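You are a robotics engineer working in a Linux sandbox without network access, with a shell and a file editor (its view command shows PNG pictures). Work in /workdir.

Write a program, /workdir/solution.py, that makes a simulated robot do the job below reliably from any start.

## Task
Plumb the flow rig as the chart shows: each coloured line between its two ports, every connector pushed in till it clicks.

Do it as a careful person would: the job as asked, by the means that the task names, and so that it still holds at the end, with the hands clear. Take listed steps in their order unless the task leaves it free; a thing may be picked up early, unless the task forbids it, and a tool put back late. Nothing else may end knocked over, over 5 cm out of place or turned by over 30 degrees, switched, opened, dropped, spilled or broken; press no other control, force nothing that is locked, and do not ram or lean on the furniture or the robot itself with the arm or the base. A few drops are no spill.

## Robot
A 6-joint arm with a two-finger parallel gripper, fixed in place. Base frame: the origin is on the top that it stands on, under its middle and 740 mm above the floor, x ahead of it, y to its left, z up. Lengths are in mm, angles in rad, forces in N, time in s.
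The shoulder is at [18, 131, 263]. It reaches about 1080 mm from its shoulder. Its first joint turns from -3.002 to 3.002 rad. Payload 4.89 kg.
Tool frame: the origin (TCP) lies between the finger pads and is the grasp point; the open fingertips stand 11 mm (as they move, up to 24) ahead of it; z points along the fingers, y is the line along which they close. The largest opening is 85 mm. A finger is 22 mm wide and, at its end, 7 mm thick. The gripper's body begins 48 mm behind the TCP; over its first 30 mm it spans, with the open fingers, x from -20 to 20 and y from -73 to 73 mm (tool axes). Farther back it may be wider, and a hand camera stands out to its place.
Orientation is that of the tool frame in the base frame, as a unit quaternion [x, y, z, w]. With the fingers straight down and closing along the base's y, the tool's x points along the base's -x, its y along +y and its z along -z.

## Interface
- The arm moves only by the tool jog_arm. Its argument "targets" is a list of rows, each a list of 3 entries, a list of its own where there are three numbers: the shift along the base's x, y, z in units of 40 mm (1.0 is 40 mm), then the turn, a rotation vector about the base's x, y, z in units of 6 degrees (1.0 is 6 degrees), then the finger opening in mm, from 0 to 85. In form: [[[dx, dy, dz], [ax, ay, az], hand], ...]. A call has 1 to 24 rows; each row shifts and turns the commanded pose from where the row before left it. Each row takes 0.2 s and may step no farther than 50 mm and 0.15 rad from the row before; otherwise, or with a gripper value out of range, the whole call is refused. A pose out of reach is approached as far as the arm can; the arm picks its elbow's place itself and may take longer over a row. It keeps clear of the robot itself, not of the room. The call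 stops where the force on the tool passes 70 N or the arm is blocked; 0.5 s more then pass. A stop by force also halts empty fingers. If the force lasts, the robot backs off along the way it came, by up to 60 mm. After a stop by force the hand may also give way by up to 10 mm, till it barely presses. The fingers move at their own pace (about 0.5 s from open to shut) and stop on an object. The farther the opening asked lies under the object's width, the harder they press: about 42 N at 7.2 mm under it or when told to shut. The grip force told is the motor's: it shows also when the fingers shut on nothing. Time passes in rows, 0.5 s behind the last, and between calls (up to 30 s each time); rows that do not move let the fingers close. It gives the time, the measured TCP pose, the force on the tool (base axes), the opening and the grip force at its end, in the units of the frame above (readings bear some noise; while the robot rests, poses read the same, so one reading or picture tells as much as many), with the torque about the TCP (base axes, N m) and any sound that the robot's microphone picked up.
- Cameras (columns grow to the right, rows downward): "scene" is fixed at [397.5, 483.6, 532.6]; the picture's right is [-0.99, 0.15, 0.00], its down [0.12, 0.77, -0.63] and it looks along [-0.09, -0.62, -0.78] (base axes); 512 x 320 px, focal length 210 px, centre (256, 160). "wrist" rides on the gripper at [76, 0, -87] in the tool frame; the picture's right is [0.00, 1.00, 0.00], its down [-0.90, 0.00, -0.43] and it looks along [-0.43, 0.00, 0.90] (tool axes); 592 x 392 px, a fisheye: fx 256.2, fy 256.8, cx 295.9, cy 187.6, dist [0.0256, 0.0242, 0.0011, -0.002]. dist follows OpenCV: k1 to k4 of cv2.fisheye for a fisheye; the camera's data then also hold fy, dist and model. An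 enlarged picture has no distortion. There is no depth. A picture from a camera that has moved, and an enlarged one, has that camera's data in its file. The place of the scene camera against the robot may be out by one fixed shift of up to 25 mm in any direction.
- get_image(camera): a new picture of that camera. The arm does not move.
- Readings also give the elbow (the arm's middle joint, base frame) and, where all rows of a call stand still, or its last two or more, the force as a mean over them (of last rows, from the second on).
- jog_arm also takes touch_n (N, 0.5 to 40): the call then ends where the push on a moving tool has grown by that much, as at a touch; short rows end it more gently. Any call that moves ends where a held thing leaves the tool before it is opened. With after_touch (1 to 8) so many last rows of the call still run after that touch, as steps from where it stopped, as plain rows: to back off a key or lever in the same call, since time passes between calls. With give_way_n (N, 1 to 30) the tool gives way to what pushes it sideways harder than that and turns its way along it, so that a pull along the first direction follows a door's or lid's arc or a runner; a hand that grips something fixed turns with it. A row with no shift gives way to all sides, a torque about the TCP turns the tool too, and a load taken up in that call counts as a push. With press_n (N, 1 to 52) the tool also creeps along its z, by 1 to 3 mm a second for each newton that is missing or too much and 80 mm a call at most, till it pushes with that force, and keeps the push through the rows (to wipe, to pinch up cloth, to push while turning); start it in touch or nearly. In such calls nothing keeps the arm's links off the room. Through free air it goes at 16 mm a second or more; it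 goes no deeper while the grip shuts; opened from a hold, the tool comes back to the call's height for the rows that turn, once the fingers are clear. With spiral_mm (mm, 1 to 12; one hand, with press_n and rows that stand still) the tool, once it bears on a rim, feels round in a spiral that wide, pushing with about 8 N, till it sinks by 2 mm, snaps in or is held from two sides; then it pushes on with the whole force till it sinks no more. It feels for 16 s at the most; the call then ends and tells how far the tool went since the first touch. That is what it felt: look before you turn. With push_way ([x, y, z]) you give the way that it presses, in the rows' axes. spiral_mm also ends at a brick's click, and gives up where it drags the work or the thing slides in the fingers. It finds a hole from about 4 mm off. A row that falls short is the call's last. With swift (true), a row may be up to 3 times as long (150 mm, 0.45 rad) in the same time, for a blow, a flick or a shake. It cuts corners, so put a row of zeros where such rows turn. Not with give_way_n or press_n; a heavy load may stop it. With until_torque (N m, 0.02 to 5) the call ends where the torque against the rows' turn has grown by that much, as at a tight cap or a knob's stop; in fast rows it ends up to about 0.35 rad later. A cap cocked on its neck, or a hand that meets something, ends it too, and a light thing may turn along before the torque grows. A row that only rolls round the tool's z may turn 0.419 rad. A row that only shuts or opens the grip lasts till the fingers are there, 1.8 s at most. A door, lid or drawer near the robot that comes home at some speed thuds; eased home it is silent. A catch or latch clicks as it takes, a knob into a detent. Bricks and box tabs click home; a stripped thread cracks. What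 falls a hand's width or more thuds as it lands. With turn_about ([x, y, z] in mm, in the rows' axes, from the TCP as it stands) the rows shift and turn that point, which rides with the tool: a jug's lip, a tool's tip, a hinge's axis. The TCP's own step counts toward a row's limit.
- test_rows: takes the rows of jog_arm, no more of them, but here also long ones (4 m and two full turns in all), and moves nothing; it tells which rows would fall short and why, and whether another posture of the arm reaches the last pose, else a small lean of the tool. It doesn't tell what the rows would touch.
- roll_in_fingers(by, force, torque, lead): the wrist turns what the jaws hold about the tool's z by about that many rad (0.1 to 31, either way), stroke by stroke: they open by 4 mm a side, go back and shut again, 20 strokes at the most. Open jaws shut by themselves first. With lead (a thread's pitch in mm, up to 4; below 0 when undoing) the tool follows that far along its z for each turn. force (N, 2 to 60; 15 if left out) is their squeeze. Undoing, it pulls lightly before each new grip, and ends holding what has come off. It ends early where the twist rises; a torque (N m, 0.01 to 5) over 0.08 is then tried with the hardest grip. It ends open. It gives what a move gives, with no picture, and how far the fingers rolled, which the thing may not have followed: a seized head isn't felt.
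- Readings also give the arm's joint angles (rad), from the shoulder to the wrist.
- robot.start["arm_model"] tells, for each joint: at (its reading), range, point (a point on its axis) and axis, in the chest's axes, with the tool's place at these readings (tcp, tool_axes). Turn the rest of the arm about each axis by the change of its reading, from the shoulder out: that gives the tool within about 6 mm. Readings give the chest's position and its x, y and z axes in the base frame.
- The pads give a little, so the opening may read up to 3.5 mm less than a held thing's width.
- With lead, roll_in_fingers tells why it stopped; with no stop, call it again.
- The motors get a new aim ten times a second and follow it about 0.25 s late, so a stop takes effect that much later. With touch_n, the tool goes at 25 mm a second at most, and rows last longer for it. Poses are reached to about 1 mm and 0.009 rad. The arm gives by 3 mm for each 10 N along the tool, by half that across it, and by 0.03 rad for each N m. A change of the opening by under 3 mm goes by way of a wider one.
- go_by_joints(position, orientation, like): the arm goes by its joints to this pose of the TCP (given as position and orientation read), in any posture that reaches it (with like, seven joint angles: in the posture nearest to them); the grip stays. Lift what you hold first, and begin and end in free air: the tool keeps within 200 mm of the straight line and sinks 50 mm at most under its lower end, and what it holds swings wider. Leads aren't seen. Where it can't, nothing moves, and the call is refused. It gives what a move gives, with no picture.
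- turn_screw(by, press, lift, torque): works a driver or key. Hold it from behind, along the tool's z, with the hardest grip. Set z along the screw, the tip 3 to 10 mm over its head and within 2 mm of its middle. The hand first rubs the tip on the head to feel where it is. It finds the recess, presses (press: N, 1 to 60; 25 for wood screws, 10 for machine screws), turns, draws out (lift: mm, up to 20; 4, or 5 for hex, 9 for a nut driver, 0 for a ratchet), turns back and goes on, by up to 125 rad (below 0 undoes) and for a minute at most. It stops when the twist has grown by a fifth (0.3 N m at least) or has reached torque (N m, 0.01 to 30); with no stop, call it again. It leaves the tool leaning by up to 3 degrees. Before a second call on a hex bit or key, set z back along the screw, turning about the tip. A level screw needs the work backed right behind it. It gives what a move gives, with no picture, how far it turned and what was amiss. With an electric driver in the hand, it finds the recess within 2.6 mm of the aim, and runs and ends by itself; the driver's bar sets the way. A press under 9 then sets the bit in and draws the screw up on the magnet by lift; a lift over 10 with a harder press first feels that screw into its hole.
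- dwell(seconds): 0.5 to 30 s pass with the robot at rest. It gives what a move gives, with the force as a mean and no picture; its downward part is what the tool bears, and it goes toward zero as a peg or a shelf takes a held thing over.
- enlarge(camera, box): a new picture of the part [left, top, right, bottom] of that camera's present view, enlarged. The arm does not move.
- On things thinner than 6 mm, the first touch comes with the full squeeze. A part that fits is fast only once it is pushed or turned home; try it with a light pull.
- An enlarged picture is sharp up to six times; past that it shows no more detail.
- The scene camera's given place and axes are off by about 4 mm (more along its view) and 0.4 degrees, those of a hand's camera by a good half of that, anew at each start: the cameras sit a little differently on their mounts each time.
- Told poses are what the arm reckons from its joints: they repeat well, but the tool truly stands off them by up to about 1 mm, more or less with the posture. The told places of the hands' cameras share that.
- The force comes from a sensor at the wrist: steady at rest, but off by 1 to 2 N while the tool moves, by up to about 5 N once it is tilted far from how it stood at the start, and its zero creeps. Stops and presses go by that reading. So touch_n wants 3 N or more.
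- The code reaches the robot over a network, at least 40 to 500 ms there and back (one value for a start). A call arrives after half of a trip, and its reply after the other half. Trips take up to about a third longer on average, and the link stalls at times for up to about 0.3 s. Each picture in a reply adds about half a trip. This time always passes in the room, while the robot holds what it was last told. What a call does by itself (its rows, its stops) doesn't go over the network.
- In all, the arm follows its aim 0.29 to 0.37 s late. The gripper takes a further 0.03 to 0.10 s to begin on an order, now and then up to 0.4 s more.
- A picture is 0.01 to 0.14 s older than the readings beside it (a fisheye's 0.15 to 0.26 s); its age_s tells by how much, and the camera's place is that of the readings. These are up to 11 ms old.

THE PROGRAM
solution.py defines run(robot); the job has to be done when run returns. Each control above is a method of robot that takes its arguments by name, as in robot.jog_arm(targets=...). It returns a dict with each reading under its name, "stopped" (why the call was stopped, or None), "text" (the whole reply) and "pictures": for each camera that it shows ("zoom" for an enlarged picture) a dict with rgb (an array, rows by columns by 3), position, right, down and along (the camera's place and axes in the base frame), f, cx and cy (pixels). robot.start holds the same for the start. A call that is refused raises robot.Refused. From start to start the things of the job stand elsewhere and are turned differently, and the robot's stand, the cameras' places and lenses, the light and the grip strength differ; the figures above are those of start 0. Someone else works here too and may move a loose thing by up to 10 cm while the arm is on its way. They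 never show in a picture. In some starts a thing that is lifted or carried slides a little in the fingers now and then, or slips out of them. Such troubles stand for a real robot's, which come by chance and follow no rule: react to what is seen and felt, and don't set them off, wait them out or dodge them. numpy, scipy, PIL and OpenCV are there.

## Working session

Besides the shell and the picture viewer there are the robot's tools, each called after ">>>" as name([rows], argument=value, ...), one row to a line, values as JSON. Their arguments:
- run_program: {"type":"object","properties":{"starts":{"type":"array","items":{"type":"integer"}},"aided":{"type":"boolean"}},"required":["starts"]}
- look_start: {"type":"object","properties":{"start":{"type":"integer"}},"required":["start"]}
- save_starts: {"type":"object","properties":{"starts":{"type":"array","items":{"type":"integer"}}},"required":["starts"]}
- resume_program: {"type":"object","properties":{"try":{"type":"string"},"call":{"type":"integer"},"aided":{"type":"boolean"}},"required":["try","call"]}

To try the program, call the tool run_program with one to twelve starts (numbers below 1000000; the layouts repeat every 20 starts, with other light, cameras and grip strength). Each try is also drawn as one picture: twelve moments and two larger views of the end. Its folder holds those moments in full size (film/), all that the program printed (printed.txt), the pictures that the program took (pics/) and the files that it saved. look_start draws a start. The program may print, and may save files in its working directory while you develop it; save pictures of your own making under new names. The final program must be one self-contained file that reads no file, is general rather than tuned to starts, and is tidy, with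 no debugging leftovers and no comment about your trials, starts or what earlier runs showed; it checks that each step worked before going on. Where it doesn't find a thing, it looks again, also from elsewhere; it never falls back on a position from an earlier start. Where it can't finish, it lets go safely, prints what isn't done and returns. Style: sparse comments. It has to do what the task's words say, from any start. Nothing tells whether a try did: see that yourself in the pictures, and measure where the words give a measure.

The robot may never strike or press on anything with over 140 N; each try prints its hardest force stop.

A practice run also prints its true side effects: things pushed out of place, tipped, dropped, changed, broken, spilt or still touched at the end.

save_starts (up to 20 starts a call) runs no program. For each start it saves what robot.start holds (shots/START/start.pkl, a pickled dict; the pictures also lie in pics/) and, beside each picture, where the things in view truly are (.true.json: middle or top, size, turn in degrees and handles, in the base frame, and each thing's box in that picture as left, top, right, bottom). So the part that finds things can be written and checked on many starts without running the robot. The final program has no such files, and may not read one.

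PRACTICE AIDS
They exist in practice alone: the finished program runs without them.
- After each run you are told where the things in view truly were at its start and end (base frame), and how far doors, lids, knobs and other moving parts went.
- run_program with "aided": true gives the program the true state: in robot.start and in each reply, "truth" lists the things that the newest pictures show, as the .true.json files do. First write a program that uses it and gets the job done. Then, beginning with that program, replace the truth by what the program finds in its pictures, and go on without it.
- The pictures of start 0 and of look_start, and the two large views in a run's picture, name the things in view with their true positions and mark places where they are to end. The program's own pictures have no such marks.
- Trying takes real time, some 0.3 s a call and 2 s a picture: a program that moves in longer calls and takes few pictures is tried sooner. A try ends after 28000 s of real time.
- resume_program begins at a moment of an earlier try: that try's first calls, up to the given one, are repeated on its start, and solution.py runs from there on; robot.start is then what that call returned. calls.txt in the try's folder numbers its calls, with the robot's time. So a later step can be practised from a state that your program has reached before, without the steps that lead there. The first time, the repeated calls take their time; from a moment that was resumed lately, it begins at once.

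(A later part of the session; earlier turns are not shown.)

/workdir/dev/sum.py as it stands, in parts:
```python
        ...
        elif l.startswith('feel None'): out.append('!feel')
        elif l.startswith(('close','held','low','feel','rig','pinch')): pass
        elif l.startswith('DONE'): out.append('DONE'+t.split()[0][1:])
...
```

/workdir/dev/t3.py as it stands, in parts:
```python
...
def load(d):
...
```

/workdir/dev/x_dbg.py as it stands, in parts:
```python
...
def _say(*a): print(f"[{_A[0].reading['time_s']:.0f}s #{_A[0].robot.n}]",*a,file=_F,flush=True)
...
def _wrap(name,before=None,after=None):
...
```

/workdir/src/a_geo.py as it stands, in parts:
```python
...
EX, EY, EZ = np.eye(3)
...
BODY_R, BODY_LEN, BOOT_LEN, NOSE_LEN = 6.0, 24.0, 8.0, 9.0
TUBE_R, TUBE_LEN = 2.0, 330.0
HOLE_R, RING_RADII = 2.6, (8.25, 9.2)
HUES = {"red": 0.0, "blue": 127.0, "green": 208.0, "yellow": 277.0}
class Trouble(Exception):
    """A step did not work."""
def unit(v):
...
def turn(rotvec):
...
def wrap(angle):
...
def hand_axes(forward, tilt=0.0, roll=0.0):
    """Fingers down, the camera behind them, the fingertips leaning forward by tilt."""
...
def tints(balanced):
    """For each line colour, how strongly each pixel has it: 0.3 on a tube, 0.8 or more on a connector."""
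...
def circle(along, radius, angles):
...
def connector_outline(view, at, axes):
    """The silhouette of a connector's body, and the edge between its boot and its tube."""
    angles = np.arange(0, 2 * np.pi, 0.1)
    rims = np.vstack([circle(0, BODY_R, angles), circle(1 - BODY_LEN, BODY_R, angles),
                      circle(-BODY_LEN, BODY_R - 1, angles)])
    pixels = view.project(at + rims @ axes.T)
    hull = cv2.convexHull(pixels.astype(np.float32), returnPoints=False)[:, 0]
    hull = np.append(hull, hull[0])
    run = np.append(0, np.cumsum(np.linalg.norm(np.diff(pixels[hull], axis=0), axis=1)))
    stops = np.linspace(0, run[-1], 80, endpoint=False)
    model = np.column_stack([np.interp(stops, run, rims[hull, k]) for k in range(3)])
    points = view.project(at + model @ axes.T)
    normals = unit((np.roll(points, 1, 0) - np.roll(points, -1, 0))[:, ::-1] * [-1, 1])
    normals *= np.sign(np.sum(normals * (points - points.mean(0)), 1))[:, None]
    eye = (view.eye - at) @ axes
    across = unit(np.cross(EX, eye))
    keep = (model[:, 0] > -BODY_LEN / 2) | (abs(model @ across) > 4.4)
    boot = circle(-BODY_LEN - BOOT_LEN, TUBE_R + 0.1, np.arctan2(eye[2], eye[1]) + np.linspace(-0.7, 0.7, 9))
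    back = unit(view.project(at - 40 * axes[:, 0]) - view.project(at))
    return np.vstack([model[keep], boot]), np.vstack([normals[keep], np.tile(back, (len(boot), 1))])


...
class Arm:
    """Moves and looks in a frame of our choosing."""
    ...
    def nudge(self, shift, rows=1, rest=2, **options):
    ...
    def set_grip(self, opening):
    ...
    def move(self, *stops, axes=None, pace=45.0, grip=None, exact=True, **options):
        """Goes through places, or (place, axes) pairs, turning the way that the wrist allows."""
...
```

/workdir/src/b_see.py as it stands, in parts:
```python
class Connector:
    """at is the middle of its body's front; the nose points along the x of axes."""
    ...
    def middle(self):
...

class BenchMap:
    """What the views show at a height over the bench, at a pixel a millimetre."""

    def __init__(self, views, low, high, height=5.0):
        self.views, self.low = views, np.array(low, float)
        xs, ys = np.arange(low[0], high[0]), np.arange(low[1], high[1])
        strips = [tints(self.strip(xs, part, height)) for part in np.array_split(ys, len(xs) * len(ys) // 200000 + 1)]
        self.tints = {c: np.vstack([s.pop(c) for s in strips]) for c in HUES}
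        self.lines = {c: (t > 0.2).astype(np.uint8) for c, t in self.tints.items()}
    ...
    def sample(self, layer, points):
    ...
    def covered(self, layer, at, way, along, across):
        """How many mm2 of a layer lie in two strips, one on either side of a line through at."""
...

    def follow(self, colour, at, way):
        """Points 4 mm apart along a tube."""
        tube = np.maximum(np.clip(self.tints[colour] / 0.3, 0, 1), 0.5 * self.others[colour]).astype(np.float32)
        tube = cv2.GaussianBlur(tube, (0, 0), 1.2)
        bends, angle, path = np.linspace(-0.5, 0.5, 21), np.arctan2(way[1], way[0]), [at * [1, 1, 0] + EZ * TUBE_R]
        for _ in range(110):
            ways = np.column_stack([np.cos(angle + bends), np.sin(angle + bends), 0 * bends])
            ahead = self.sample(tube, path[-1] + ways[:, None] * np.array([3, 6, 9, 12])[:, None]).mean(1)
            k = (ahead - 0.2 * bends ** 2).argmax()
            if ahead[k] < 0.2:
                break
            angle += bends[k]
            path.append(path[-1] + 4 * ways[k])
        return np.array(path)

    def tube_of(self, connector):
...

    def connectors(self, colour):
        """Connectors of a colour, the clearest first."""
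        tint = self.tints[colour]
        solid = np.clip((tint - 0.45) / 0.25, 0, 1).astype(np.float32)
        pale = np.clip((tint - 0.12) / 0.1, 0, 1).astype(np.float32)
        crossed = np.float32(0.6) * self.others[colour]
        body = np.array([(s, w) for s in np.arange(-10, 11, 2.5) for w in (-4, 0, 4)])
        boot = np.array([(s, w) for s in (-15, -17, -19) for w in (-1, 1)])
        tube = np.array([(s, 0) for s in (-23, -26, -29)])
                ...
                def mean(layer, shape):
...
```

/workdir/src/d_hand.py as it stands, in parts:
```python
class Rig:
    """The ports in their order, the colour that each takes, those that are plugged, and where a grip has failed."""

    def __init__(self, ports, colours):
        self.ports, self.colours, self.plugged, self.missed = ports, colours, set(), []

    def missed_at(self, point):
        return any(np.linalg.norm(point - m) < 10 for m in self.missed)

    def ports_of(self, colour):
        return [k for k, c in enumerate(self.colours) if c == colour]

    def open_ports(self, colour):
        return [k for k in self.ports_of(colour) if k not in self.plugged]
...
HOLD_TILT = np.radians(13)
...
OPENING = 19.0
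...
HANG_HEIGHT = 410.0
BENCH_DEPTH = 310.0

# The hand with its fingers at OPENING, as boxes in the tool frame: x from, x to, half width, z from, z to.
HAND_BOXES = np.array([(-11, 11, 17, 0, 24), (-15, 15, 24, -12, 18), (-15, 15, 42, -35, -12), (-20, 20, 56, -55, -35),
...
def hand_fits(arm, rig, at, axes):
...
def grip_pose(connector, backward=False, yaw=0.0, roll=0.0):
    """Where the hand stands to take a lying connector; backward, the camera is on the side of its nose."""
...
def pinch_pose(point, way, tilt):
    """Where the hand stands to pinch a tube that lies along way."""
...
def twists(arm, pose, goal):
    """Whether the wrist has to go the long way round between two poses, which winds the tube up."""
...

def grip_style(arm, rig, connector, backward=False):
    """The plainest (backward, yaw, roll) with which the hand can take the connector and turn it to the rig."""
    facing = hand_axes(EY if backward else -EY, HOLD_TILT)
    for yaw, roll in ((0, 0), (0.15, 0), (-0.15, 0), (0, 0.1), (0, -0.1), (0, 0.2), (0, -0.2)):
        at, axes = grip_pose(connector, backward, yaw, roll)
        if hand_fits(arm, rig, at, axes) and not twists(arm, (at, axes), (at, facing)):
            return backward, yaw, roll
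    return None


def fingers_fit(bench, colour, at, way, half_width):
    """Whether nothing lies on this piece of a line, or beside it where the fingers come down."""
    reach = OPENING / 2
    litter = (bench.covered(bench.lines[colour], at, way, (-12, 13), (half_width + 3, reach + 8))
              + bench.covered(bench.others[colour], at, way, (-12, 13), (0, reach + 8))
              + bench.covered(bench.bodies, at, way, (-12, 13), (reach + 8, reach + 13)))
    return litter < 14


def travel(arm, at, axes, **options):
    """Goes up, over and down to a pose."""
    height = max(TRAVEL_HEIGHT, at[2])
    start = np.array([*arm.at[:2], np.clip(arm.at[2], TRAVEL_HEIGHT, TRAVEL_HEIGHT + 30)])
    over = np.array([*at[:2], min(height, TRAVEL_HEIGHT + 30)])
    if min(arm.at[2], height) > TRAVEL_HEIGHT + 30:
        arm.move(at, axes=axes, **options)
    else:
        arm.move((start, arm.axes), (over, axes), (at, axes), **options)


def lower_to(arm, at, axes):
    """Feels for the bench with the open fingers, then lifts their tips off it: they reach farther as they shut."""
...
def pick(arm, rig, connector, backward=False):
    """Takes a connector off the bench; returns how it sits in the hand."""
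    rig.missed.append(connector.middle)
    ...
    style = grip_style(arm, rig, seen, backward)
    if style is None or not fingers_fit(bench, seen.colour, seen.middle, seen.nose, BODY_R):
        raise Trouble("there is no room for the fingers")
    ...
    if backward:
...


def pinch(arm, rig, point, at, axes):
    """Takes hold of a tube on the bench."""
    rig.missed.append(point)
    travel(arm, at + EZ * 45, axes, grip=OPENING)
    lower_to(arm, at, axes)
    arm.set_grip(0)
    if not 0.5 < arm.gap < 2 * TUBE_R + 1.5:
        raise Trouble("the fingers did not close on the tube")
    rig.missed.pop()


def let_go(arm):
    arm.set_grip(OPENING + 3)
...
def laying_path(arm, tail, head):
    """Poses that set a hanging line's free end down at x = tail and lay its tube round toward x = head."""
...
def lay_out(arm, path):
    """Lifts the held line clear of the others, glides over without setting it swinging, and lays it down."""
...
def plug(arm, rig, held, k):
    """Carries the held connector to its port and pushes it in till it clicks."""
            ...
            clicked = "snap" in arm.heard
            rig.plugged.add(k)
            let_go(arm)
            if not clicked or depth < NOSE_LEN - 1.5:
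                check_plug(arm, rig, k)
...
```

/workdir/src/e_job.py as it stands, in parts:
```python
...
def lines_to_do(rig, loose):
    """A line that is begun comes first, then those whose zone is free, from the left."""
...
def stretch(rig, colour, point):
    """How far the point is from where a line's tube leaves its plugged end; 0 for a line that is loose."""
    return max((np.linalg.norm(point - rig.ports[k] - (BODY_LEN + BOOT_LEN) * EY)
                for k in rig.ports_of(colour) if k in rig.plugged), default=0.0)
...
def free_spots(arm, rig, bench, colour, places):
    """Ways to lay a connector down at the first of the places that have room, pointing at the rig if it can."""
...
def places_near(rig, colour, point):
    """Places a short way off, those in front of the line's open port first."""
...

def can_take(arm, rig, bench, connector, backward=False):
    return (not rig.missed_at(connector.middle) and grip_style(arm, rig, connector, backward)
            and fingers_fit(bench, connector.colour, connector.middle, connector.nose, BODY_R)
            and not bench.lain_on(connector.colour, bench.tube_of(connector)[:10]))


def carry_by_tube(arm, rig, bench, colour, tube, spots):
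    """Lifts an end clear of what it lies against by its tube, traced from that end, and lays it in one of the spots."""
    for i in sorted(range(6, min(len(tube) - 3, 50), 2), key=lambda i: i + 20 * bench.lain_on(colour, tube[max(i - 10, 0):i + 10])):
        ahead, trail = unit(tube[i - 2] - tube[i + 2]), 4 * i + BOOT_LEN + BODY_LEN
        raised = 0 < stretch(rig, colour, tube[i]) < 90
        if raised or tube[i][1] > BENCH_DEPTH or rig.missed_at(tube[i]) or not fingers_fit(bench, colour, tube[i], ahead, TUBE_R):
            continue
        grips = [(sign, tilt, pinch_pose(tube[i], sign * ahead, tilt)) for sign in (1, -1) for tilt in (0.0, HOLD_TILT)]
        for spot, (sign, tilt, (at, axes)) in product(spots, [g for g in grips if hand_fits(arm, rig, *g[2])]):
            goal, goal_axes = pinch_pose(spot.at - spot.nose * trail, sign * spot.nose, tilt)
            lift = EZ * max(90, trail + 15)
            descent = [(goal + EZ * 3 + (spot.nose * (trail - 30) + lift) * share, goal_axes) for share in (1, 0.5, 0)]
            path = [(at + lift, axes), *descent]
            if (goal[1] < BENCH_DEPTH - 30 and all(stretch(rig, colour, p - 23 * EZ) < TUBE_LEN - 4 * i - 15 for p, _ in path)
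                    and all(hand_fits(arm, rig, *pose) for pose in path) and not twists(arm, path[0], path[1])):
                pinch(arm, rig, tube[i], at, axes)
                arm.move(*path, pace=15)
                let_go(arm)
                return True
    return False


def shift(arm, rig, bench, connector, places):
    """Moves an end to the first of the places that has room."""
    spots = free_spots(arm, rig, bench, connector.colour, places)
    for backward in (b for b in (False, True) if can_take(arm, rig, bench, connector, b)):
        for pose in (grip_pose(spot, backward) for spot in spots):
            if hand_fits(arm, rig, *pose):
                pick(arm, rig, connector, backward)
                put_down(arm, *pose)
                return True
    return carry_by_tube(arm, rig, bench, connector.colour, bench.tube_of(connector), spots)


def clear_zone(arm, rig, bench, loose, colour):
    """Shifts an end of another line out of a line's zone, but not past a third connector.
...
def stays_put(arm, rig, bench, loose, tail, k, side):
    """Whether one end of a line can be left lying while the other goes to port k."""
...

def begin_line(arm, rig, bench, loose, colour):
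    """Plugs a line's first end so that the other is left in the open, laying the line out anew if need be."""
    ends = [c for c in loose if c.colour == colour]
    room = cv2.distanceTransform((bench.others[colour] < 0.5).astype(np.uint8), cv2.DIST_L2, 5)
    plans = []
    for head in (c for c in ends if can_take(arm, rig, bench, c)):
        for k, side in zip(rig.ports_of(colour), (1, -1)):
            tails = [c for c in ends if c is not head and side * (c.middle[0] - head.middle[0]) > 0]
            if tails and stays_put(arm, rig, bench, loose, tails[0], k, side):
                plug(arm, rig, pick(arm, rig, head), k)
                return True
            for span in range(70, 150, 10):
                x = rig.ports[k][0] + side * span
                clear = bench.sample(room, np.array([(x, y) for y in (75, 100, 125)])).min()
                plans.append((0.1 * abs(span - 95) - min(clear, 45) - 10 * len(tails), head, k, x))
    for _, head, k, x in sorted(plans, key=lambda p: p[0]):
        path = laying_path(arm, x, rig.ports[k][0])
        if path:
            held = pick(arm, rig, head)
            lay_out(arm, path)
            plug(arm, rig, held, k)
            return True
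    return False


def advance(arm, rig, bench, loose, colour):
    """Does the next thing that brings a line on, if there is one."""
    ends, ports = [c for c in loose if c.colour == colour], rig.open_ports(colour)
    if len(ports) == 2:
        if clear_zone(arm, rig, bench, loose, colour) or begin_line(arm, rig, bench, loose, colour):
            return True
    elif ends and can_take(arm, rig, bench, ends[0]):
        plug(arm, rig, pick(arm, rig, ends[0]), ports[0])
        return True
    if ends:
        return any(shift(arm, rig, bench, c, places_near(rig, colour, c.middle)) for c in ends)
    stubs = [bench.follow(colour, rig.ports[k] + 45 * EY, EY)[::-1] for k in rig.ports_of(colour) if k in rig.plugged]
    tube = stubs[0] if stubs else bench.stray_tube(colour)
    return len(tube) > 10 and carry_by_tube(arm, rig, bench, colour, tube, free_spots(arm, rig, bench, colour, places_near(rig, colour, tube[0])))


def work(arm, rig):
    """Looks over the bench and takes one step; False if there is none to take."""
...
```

View /workdir/dev/a.png

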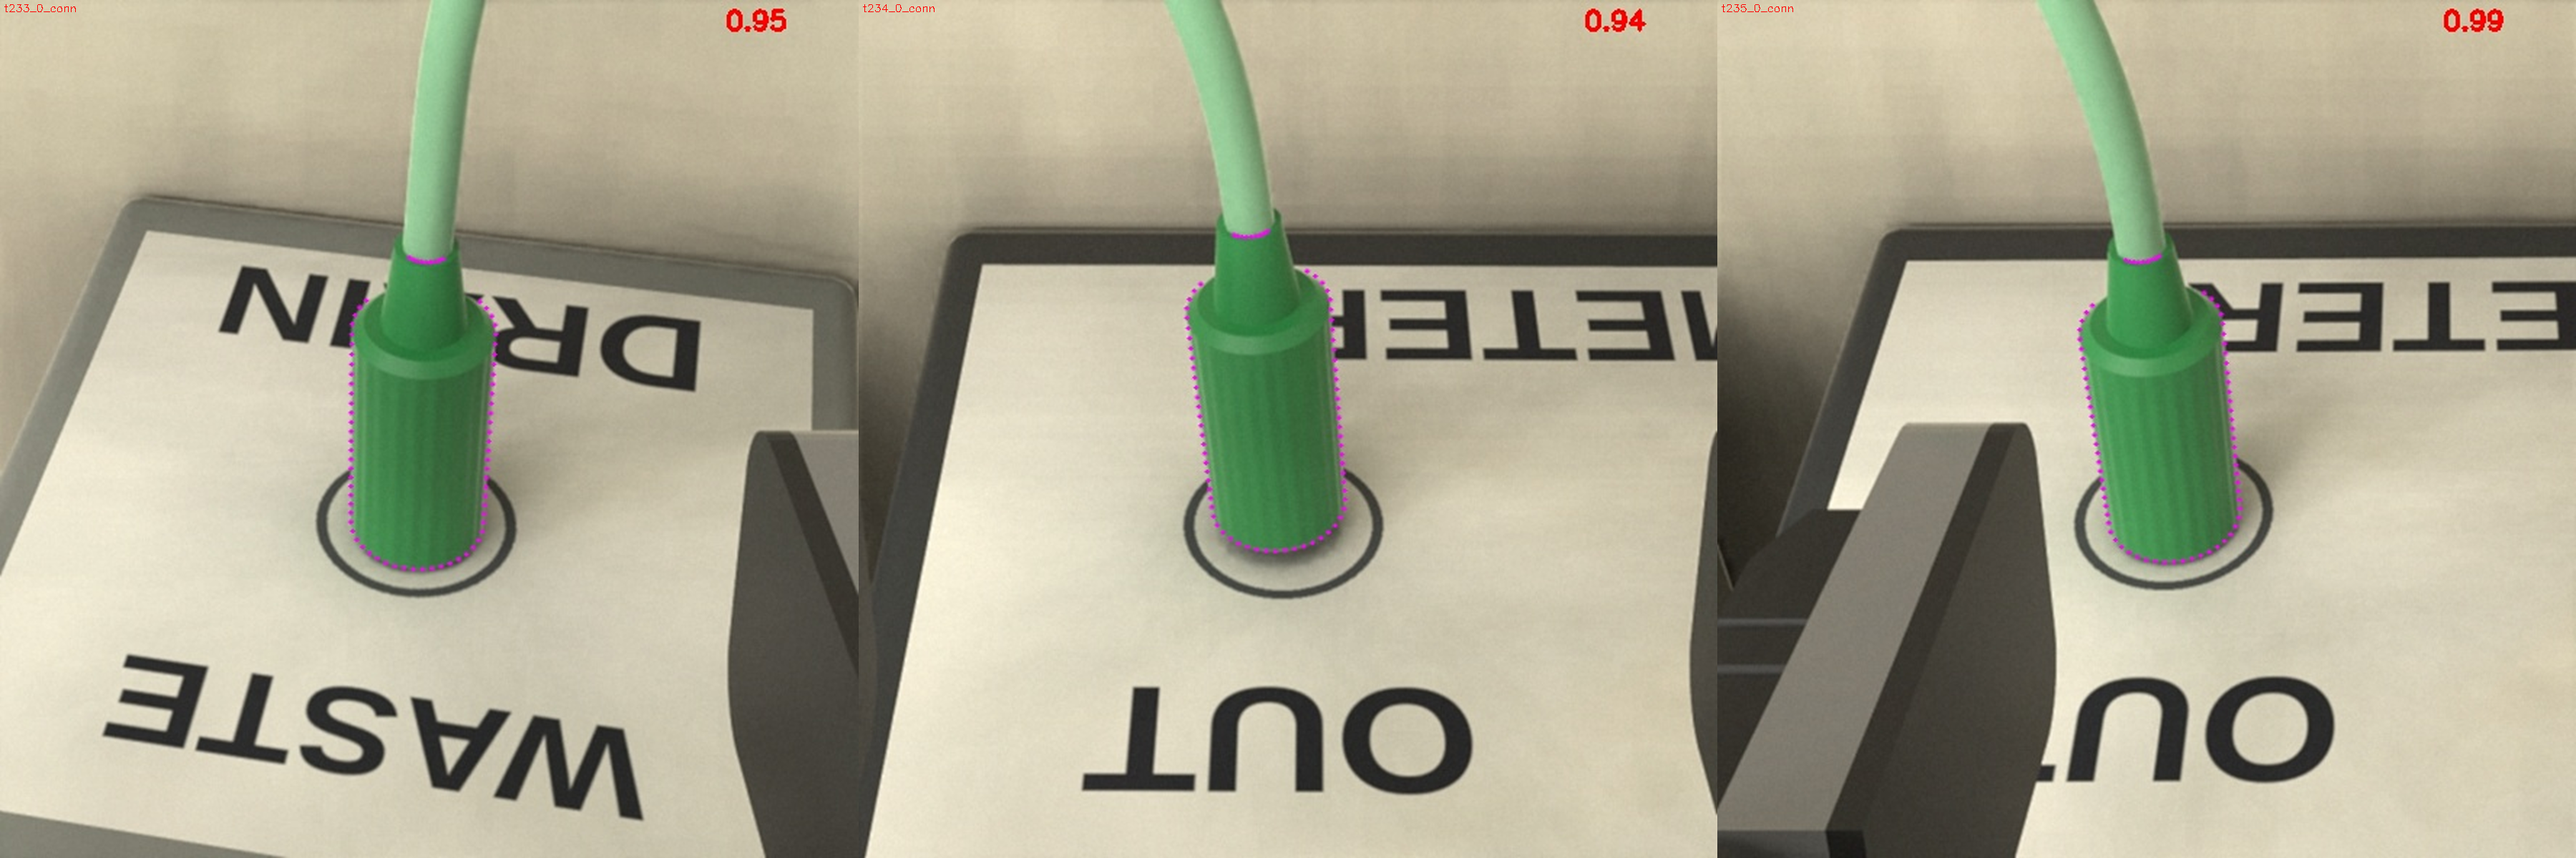

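```bash
cd /workdir && python3 - <<'E'
p='src/b_see.py'; s=open(p).read()
old=s[s.index('    def follow(self'):s.index('    def connectors(self')]
new='''    def clearance(self, colour, points):
        """How far each point is from the lines of other colours."""
        return self.sample(cv2.distanceTransform((self.others[colour] == 0).astype(np.uint8), cv2.DIST_L2, 5), points)

    def lain_on(self, colour, points):
        return np.any(self.sample(self.others[colour], points) > 0.5)

    def follow(self, colour, at, way):
        """Points STRIDE apart along a tube, on under other lines."""
        own = cv2.GaussianBlur(np.clip(self.tints[colour] / 0.3, 0, 1).astype(np.float32), (0, 0), 1.2)
        tube = np.maximum(own, cv2.GaussianBlur(np.float32(0.5) * self.others[colour], (0, 0), 1.2))
        bends, angle, path = np.linspace(-0.5, 0.5, 21), np.arctan2(way[1], way[0]), [at * [1, 1, 0]]
        hidden = 0
        while len(path) * STRIDE < TUBE_LEN + 40 and hidden < 12:
            ways = np.column_stack([np.cos(angle + bends), np.sin(angle + bends), 0 * bends])
            ahead = self.sample(tube, path[-1] + ways[:, None] * np.array([3, 6, 9, 12])[:, None]).mean(1)
            k = (ahead - 0.2 * bends ** 2).argmax()
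            if ahead[k] < 0.2:
                break
            angle += bends[k]
            path.append(path[-1] + STRIDE * ways[k])
            hidden = hidden + 1 if self.sample(own, path[-1][None])[0] < 0.2 else 0
        return np.array(path[:len(path) - hidden])

    def line_from(self, connector):
        """Points along a line from the front of one of its connectors."""
        body = (connector.at - connector.nose * np.arange(0, END_LEN, STRIDE)[:, None]) * [1, 1, 0]
        return np.vstack([body, self.follow(connector.colour, connector.at - connector.nose * END_LEN, -connector.nose)])

    def stray_line(self, colour):
        """The longest stretch of a line whose connectors are hidden, from where it goes out of sight."""
        seeds = [np.append(s, 0) for s in np.argwhere(self.lines[colour])[::50, ::-1] + self.low if s[1] > 45]
        lines = (self.follow(colour, seed, way) for seed in seeds[:30] for way in (EX, EY, -EX, -EY))
        return max(lines, key=len, default=np.zeros((0, 3)))[::-1]

'''
s=s.replace(old,new)
s=s.replace('''class BenchMap:''','''def curl(line):
    """From 1 for a line that curls toward +x when its first connector points at the rig, to -1 for the other way."""
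    steps = np.diff(line, axis=0)
    return -np.clip(wrap(np.diff(np.arctan2(steps[:, 1], steps[:, 0]))).sum() / 2, -1, 1)


class BenchMap:''')
open(p,'w').write(s)

p='src/a_geo.py'; s=open(p).read()
s=s.replace('''TUBE_R, TUBE_LEN = 2.0, 330.0
''','''END_LEN, TUBE_R, TUBE_LEN = BODY_LEN + BOOT_LEN, 2.0, 330.0
STRIDE = 4.0
''')
s=s.replace("circle(-BODY_LEN - BOOT_LEN,","circle(-END_LEN,")
open(p,'w').write(s)

p='src/d_hand.py'; s=open(p).read()
s=s.replace('''    """The ports in their order, the colour that each takes, those that are plugged, and where a grip has failed."""

    def __init__(self, ports, colours):
        self.ports, self.colours, self.plugged, self.missed = ports, colours, set(), []
''','''    """The ports in their order, the colour that each takes, and how the work stands."""

    def __init__(self, ports, colours):
        self.ports, self.colours, self.plugged = ports, colours, set()
        self.missed = []  # where a grip has failed
        self.turned = set()  # lines whose loose end has been turned round once
''')
old=s[s.index('def grip_style('):s.index('def travel(')]
new='''def grip_style(arm, rig, connector, backward=False):
    """The plainest (backward, yaw, roll) with which the hand can take the connector and turn it to the rig."""
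    facing, winding = hand_axes(EY if backward else -EY, HOLD_TILT), None
    for yaw, roll in ((0, 0), (0.15, 0), (-0.15, 0), (0, 0.1), (0, -0.1), (0, 0.2), (0, -0.2)):
        at, axes = grip_pose(connector, backward, yaw, roll)
        if hand_fits(arm, rig, at, axes):
            if not twists(arm, (at, axes), (at, facing)):
                return backward, yaw, roll
            winding = winding or (backward, yaw, roll)
    return winding if connector.colour in rig.turned and not backward else None


def litter(bench, colour, at, way, half_width):
    """How many mm2 of other things lie on this piece of a line, or beside it where the fingers come down."""
    reach = OPENING / 2
    return (bench.covered(bench.lines[colour], at, way, (-12, 13), (half_width + 3, reach + 8))
            + bench.covered(bench.others[colour], at, way, (-12, 13), (0, reach + 8))
            + bench.covered(bench.bodies, at, way, (-12, 13), (reach + 8, reach + 13)))


def fingers_fit(bench, connector):
    return litter(bench, connector.colour, connector.middle, connector.nose, BODY_R) < LITTLE


'''
s=s.replace(old,new)
s=s.replace("not fingers_fit(bench, seen.colour, seen.middle, seen.nose, BODY_R)","not fingers_fit(bench, seen)")
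s=s.replace("BENCH_DEPTH = 310.0\n","BENCH_DEPTH = 310.0\nLITTLE = 14.0  # mm2 that may seem to lie where the fingers come down\n")
old=s[s.index('def pinch(arm'):s.index('def let_go(')]
new='''def pinch(arm, rig, point, at, axes):
    """Takes hold of a line on the bench."""
    rig.missed.append(point)
    travel(arm, at + EZ * 45, axes, grip=OPENING)
    lower_to(arm, at, axes)
    arm.set_grip(0)
    if arm.gap < 0.5:
        raise Trouble("the fingers closed on nothing")


'''
s=s.replace(old,new)
s=s.replace('''        return any(np.linalg.norm(point - m) < 10 for m in self.missed)''','''        return any(np.linalg.norm((point - m)[:2]) < 10 for m in self.missed)''')
open(p,'w').write(s)

p='src/e_job.py'; s=open(p).read()
s=s.replace("(BODY_LEN + BOOT_LEN) * EY","END_LEN * EY")
old=s[s.index('def can_take('):s.index('def shift(')]
new='''def can_take(arm, rig, bench, connector, backward=False):
    return (not rig.missed_at(connector.middle) and fingers_fit(bench, connector) and grip_style(arm, rig, connector, backward)
            and not bench.lain_on(connector.colour, bench.line_from(connector)[:18]))


def holds_on(arm, rig, colour, line, order):
    """The ways in which the hand gets at a line's points: (index, sign, tilt, pose)."""
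    for i in order:
        raised = 0 < stretch(rig, colour, line[i]) < 90 and i * STRIDE > TUBE_LEN / 2
        if not raised and line[i][1] < BENCH_DEPTH and not rig.missed_at(line[i]):
            for sign, tilt in product((1, -1), (0.0, HOLD_TILT)):
                pose = pinch_pose(line[i], sign * unit(line[i - 2] - line[i + 2]), tilt)
                if hand_fits(arm, rig, *pose):
                    yield i, sign, tilt, pose


def litter_along(bench, colour, line, first):
    """The litter at every other point on the first half of a line, by index."""
    return {i: litter(bench, colour, line[i], unit(line[i - 2] - line[i + 2]), BODY_R if i * STRIDE < END_LEN + 12 else TUBE_R)
            for i in range(first, min(len(line) - 3, 56), 2)}


def carry_by_tube(arm, rig, bench, colour, line, spots):
    """Lifts an end clear of what it lies against by its tube, and lays it in one of the spots."""
    free = [i for i, amount in litter_along(bench, colour, line, 14).items() if amount < LITTLE]
    free.sort(key=lambda i: i + 20 * bench.lain_on(colour, line[i - 10:i + 10]))
    for i, sign, tilt, (at, axes) in holds_on(arm, rig, colour, line, free):
        trail = i * STRIDE
        lift = EZ * max(90, trail + 15)
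        for spot in spots:
            goal, goal_axes = pinch_pose(spot.at - spot.nose * trail, sign * spot.nose, tilt)
            path = [(at + lift, axes)] + [(goal + EZ * 3 + (spot.nose * (trail - 30) + lift) * s, goal_axes) for s in (1, 0.5, 0)]
            if (goal[1] < BENCH_DEPTH - 30 and all(stretch(rig, colour, p) < TUBE_LEN - trail + 15 for p, _ in path)
                    and all(hand_fits(arm, rig, *pose) for pose in path) and not twists(arm, *path[:2])):
                pinch(arm, rig, line[i], at, axes)
                if arm.gap > 2 * TUBE_R + 1.5:
                    raise Trouble("the fingers closed on more than the tube")
                rig.missed.pop()
                arm.move(*path, pace=15)
                let_go(arm)
                return True
    return False


def tug(arm, rig, bench, colour, line):
    """Where the fingers have no room, takes hold of an end all the same and slides it a little toward the open."""
    amounts = litter_along(bench, colour, line, 3)
    order = sorted(amounts, key=lambda i: amounts[i] + 3 * i + 300 * (i * STRIDE > BODY_LEN))
    for i, _, _, (at, axes) in holds_on(arm, rig, colour, line, order):
        slides = [turn(EZ * yaw) @ axes[:, 1] * length for yaw in (0, 0.6, -0.6) for length in (30, -30, 50, -50)]
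        slides = [s for s in slides if 50 < (line[3] + s)[1] < BENCH_DEPTH and hand_fits(arm, rig, at + s, axes)
                  and stretch(rig, colour, at + s) < TUBE_LEN - i * STRIDE]
        if slides:
            slide = slides[bench.clearance(colour, line[3] + np.array(slides)).argmax()]
            pinch(arm, rig, line[i], at, axes)
            arm.nudge(slide + EZ * 2, rows=12, touch_n=6)
            let_go(arm)
            return True
    return False


'''
s=s.replace(old,new)
s=s.replace("bench.tube_of(connector), spots)","bench.line_from(connector), spots)")
old=s[s.index('def begin_line('):s.index('def work(')]
new='''def begin_line(arm, rig, bench, loose, colour):
    """Plugs a line's first end so that the other is left in the open, laying the line out anew if need be.

    A tube keeps its curl, so each end has one port of the two from which the line hangs without a twist.
    """
    ends = [c for c in loose if c.colour == colour]
    plans = []
    for head in (c for c in ends if can_take(arm, rig, bench, c)):
        for k, side in zip(rig.ports_of(colour), (1, -1)):
            suits = side * curl(bench.line_from(head))
            tails = [c for c in ends if c is not head and side * (c.middle[0] - head.middle[0]) > 0]
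            if suits > 0 and tails and stays_put(arm, rig, bench, loose, tails[0], k, side):
                plug(arm, rig, pick(arm, rig, head), k)
                return True
            for span in range(70, 150, 10):
                x = rig.ports[k][0] + side * span
                clear = bench.clearance(colour, np.array([(x, y) for y in (75, 100, 125)])).min()
                plans.append((0.1 * abs(span - 95) - min(clear, 45) - 18 * suits, head, k, x))
    for _, head, k, x in sorted(plans, key=lambda p: p[0]):
        path = laying_path(arm, x, rig.ports[k][0])
        if path:
            held = pick(arm, rig, head)
            lay_out(arm, path)
            plug(arm, rig, held, k)
            return True
    return False


def free_an_end(arm, rig, bench, colour, ends):
    """Brings an end that cannot be taken, or is hidden, into the open."""
    if ends:
        return (any(shift(arm, rig, bench, c, places_near(rig, colour, c.middle)) for c in ends)
                or any(tug(arm, rig, bench, colour, bench.line_from(c)) for c in ends))
    stubs = [bench.follow(colour, rig.ports[k] + 45 * EY, EY)[::-1] for k in rig.ports_of(colour) if k in rig.plugged]
    line = stubs[0] if stubs else bench.stray_line(colour)
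    if len(line) < 8:
        return False
    spots = free_spots(arm, rig, bench, colour, places_near(rig, colour, line[0]))
    return carry_by_tube(arm, rig, bench, colour, line, spots) or tug(arm, rig, bench, colour, line)


def advance(arm, rig, bench, loose, colour):
    """Does the next thing that brings a line on, if there is one."""
    ends, ports = [c for c in loose if c.colour == colour], rig.open_ports(colour)
    if len(ports) == 2:
        if clear_zone(arm, rig, bench, loose, colour) or begin_line(arm, rig, bench, loose, colour):
            return True
    elif ends and can_take(arm, rig, bench, ends[0]):
        plug(arm, rig, pick(arm, rig, ends[0]), ports[0])
        return True
    freed = free_an_end(arm, rig, bench, colour, ends)
    rig.turned.add(colour)
    return freed


'''
s=s.replace(old,new)
open(p,'w').write(s)

p='dev/x_dbg.py'; s=open(p).read()
s+='''_wrap('tug',after=lambda r,arm,rig,b,c,t:_say('tug',c[0],len(t),r,arm.at[:2].round() if r else ''))
_refined=Connector.refined
def _ref(self,views,spread,search,outline=connector_outline):
    r=_refined(self,views,spread,search,outline)
    if list(spread)==[6, 1.5, 0.3, 0.001, 0.05, 0.05]: _say(' flush',round(r.at[0]),f'{r.at[1]:.1f} {r.score:.2f}')
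    return r
Connector.refined=_ref
'''
open(p,'w').write(s)
p='dev/sum.py'; s=open(p).read()
s=s.replace("'rig','pinch')","'rig','pinch','flush')")
open(p,'w').write(s)
E
cat > dev/x_c1.py <<'E'
CHAOS_SEED,DROPS,PDROP,NOCLEAR=2,3,0.2,0.5
E
dev/mk.sh dev/x_log.py dev/x_dbg.py dev/x_chaos.py dev/x_c1.py
cat > dev/off.py <<'E'
# offline: plan on a saved map with a mock arm
import sys,pickle,numpy as np,cv2,time
sys.path.insert(0,'/workdir/dev'); import lib; from lib import *
class R: pass
def mock(run,start,m,plugged):
    r=R(); r.start=pickle.load(open(f'/workdir/shots/{start%20}/start.pkl','rb')); arm=Arm(r)
    F=(475,-138,0) if start%20 in(0,1,3,6,10,12,13,16,18) else (81.3,236.6,45)
    arm.frame=np.array([F[0],F[1],0.]),turn(EZ*np.radians(F[2]))
    names=dict(g='green',y='yellow',r='red',b='blue')
    rig=Rig([np.array([u,0,45.]) for u in(0,105,155,250,300,350,445,495)],[names[c] for c in 'ggyyrbrb']); rig.plugged=set(plugged)
    im=cv2.imread(f'/workdir/runs/{run}_start{start}/map{m:02d}.png')
    mag=(im[...,0]==255)&(im[...,1]==0)&(im[...,2]==255); im=cv2.inpaint(im,mag.astype(np.uint8),2,cv2.INPAINT_TELEA)
    im=im[...,::-1].astype(np.float32)/200
    BenchMap.strip=lambda s,xs,ys,h: im[int(ys[0]-s.low[1]):int(ys[-1]-s.low[1])+1,:len(xs)]
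    low=(-190,0) if im.shape[1]<1000 else (-350,-60)
    b=BenchMap([],low,(low[0]+im.shape[1],low[1]+im.shape[0]))
    loose=[c for col in HUES for c in [c for c in b.connectors(col) if c.middle[1]>25][:len(rig.open_ports(col))]]
    return arm,rig,b,loose
class Stop(Exception): pass
def show(name):
    def f(arm,*a,**k):
        print('  ',name,[np.round(x.middle[:2]) if isinstance(x,Connector) else (np.round(x) if isinstance(x,np.ndarray) and x.ndim==1 else x) for x in a if not isinstance(x,(Rig,list)) and not (isinstance(x,np.ndarray) and x.ndim==2)])
    return f
for n in('pick','put_down','plug','let_go','pinch'): setattr(lib,n,show(n))
lib.lay_out=lambda arm,p:print('   lay',p[0][0])
Arm.move=lambda s,*p,**k:print('   move',[np.round(x[0]) for x in p])
Arm.nudge=lambda s,d,**k:print('   nudge',np.round(d))
Arm.gap=3
if __name__=='__main__':
  for run,st,m,pl in [('022',0,11,[0,1,2,3,5,7]),('022',0,12,[0,1,2,3,5,6,7]),('022',2,8,[0,1,2,3,5,6,7]),('022',18,13,[0,1,2,3,5,6,7]),('022',15,16,[0,1,2,3,4,6]),('022',15,17,[0,1,2,3,4,5,6]),('022',8,1,[]),('022',8,8,[1]),('022',17,1,[]),('022',5,1,[]),('022',18,1,[]),('021',5,14,[0,1,2,3,4,6]),('021',5,9,[0,1,2,3])]:
    arm,rig,b,loose=mock(run,st,m,pl); t=time.time()
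    print(run,st,m,[(c.colour[0],*np.round(c.middle[:2]).astype(int).tolist(),round(curl(b.line_from(c)),1)) for c in loose])
    print('  ->',advance(arm,rig,b,loose,lines_to_do(rig,loose)[0]),round(time.time()-t,1))
E
python3 dev/off.py 2>&1 | sed 's/np.float64//g; s/array//g'
```

```text
022 0 11 [('r', 64, 63, (1.0)), ('r', 101, 86, (-1.0))]
   pick [([64., 63.])]
   lay [420.  25. 410.]
   plug [None, 4]
  -> True 0.1
022 0 12 [('r', 362, 118, (0.2))]
   pinch [([362., 118.,   0.]), ([362., 118.,  23.])]
   nudge [-48.  13.   2.]
   let_go []
  -> True 1.2
022 2 8 [('r', 353, 100, (0.2))]
   pick [([353., 100.])]
   plug [None, 4]
  -> True 0.0
022 18 13 [('r', 351, 100, (0.1))]
   pinch [([351., 100.,   0.]), ([351., 100.,  23.])]
   nudge [-48.  13.   2.]
   let_go []
  -> True 1.6
022 15 16 [('b', 509, 92, (-1.0)), ('b', 403, 63, (1.0))]
   pick [([403.,  63.])]
   lay [490.  25. 410.]
   plug [None, 5]
  -> True 0.2
022 15 17 []
   pinch [([442.,  72.,   0.]), ([442.,  72.,  23.])]
   nudge [50. -6.  2.]
   let_go []
  -> True 1.7
022 8 1 [('r', 85, 117, (1.0)), ('r', 123, 109, (-1.0)), ('b', 335, 70, (-1.0)), ('b', 293, 56, (1.0)), ('g', 204, 109, (-1.0)), ('g', 243, 113, (1.0)), ('y', 444, 80, (-1.0)), ('y', 401, 67, (1.0))]
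   pick [([ 85., 117.]), False]
   put_down [([-100.,  112.,   26.])]
  -> True 3.1
022 8 8 [('r', 123, 111, (-1.0)), ('b', 334, 71, (-1.0)), ('b', 291, 58, (1.0)), ('g', 22, 69, (-1.0)), ('y', 444, 81, (-1.0)), ('y', 401, 66, (1.0))]
   pinch [([64., 83.,  0.]), ([64., 83., 23.])]
Traceback (most recent call last):
  File "/workdir/dev/off.py", line 33, in <module>
    print('  ->',advance(arm,rig,b,loose,lines_to_do(rig,loose)[0]),round(time.time()-t,1))
                 ~~~~~~~^^^^^^^^^^^^^^^^^^^^^^^^^^^^^^^^^^^^^^^^^^^
  File "/workdir/dev/lib.py", line 1245, in advance
    freed = free_an_end(arm, rig, bench, colour, ends)
  File "/workdir/dev/lib.py", line 1226, in free_an_end
    return (any(shift(arm, rig, bench, c, places_near(rig, colour, c.middle)) for c in ends)
            ~~~^^^^^^^^^^^^^^^^^^^^^^^^^^^^^^^^^^^^^^^^^^^^^^^^^^^^^^^^^^^^^^^^^^^^^^^^^^^^^
  File "/workdir/dev/lib.py", line 1226, in <genexpr>
    return (any(shift(arm, rig, bench, c, places_near(rig, colour, c.middle)) for c in ends)
                ~~~~~^^^^^^^^^^^^^^^^^^^^^^^^^^^^^^^^^^^^^^^^^^^^^^^^^^^^^^^^
  File "/workdir/dev/lib.py", line 1164, in shift
    return carry_by_tube(arm, rig, bench, connector.colour, bench.line_from(connector), spots)
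  File "/workdir/dev/lib.py", line 1131, in carry_by_tube
    rig.missed.pop()
    ~~~~~~~~~~~~~~^^
IndexError: pop from empty list
```

```bash
cd /workdir && python3 - <<'E'
p='src/d_hand.py'; s=open(p).read()
s=s.replace('''    def missed_at(self, point):
        return any(''','''    def misses_at(self, point):
        return sum(''')
s=s.replace('''            rig.plugged.add(k)
''','''            rig.plugged.add(k)
            rig.missed.clear()
''')
open(p,'w').write(s)
p='src/e_job.py'; s=open(p).read()
s=s.replace("missed_at","misses_at")
s=s.replace("if not raised and line[i][1] < BENCH_DEPTH and not rig.misses_at(line[i]):","if not raised and line[i][1] < BENCH_DEPTH:")
s=s.replace("line, 14).items() if amount < LITTLE]","line, 14).items() if amount < LITTLE and not rig.misses_at(line[i])]")
s=s.replace("amounts[i] + 3 * i + 300 * (i * STRIDE > BODY_LEN))","amounts[i] + 3 * i + 300 * (i * STRIDE > BODY_LEN) + 100 * rig.misses_at(line[i]))")
open(p,'w').write(s)
p='dev/off.py'; s=open(p).read()
s=s.replace("Arm.gap=3","Arm.gap=3\n_p=lib.pinch\nlib.pinch=lambda arm,rig,*a:(rig.missed.append(a[0]),_p(arm,rig,*a))")
s=s.replace("[('022',0,11,[0,1,2,3,5,7]),('022',0,12,[0,1,2,3,5,6,7]),('022',2,8,[0,1,2,3,5,6,7]),('022',18,13,[0,1,2,3,5,6,7]),('022',15,16,[0,1,2,3,4,6]),('022',15,17,[0,1,2,3,4,5,6]),('022',8,1,[]),","[")
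open(p,'w').write(s)
E
dev/mk.sh dev/x_log.py dev/x_dbg.py dev/x_chaos.py dev/x_c1.py; python3 dev/off.py 2>&1 | sed 's/np.float64//g; s/array//g'
```

```text
022 8 8 [('r', 123, 111, (-1.0)), ('b', 334, 71, (-1.0)), ('b', 291, 58, (1.0)), ('g', 22, 69, (-1.0)), ('y', 444, 81, (-1.0)), ('y', 401, 66, (1.0))]
   pinch [([64., 83.,  0.]), ([64., 83., 23.])]
   move [([ 64.,  83., 113.]), ([  2., 127., 116.]), ([  2., 140.,  71.]), ([  2., 153.,  26.])]
   let_go []
  -> True 4.5
022 17 1 [('r', 60, 120, (-1.0)), ('r', 21, 102, (1.0)), ('b', 261, 66, (1.0)), ('b', 300, 86, (-1.0)), ('g', 155, 97, (-1.0)), ('g', 182, 82, (1.0)), ('y', 432, 55, (-1.0)), ('y', 388, 55, (1.0))]
   pick [([ 21., 102.]), False]
   put_down [([-100.,  112.,   26.])]
  -> True 1.8
022 5 1 [('r', 137, 179, (-1.0)), ('r', 93, 172, (1.0)), ('b', 270, 67, (1.0)), ('b', 312, 72, (-1.0)), ('g', 160, 48, (1.0)), ('g', 201, 65, (-1.0)), ('y', 483, 70, (-1.0)), ('y', 444, 52, (1.0))]
   pinch [([ 85., 223.,   0.]), ([ 85., 223.,  23.])]
   move [([ 85., 223., 113.]), ([-100.,  123.,  116.]), ([-100.,  140.,   71.]), ([-100.,  157.,   26.])]
   let_go []
  -> True 1.5
022 18 1 [('r', 145, 142, (1.0)), ('r', 189, 142, (-1.0)), ('b', 256, 54, (1.0)), ('b', 300, 48, (-1.0)), ('g', 262, 150, (-1.0)), ('g', 218, 153, (1.0)), ('y', 401, 42, (-1.0)), ('y', 358, 37, (1.0))]
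   pick [([218., 153.])]
   lay [ 90.  25. 410.]
   plug [None, 0]
  -> True 0.1
021 5 14 [('b', 505, 119, (1.0)), ('b', 492, 104, (-1.0))]
   pinch [([423., 137.,   0.]), ([423., 137.,  23.])]
   move [([423., 137., 134.]), ([485., 177., 137.]), ([485., 210.,  82.]), ([485., 243.,  26.])]
   let_go []
  -> True 0.7
021 5 9 [('r', 361, 102, (-1.0)), ('r', 172, 158, (1.0)), ('b', 545, 100, (-1.0)), ('b', 340, 113, (1.0))]
   pinch [([341., 175.,   0.]), ([341., 175.,  23.])]
   move [([341., 175., 126.]), ([301., 120., 129.]), ([301., 149.,  78.]), ([301., 178.,  26.])]
   let_go []
  -> True 1.3
```

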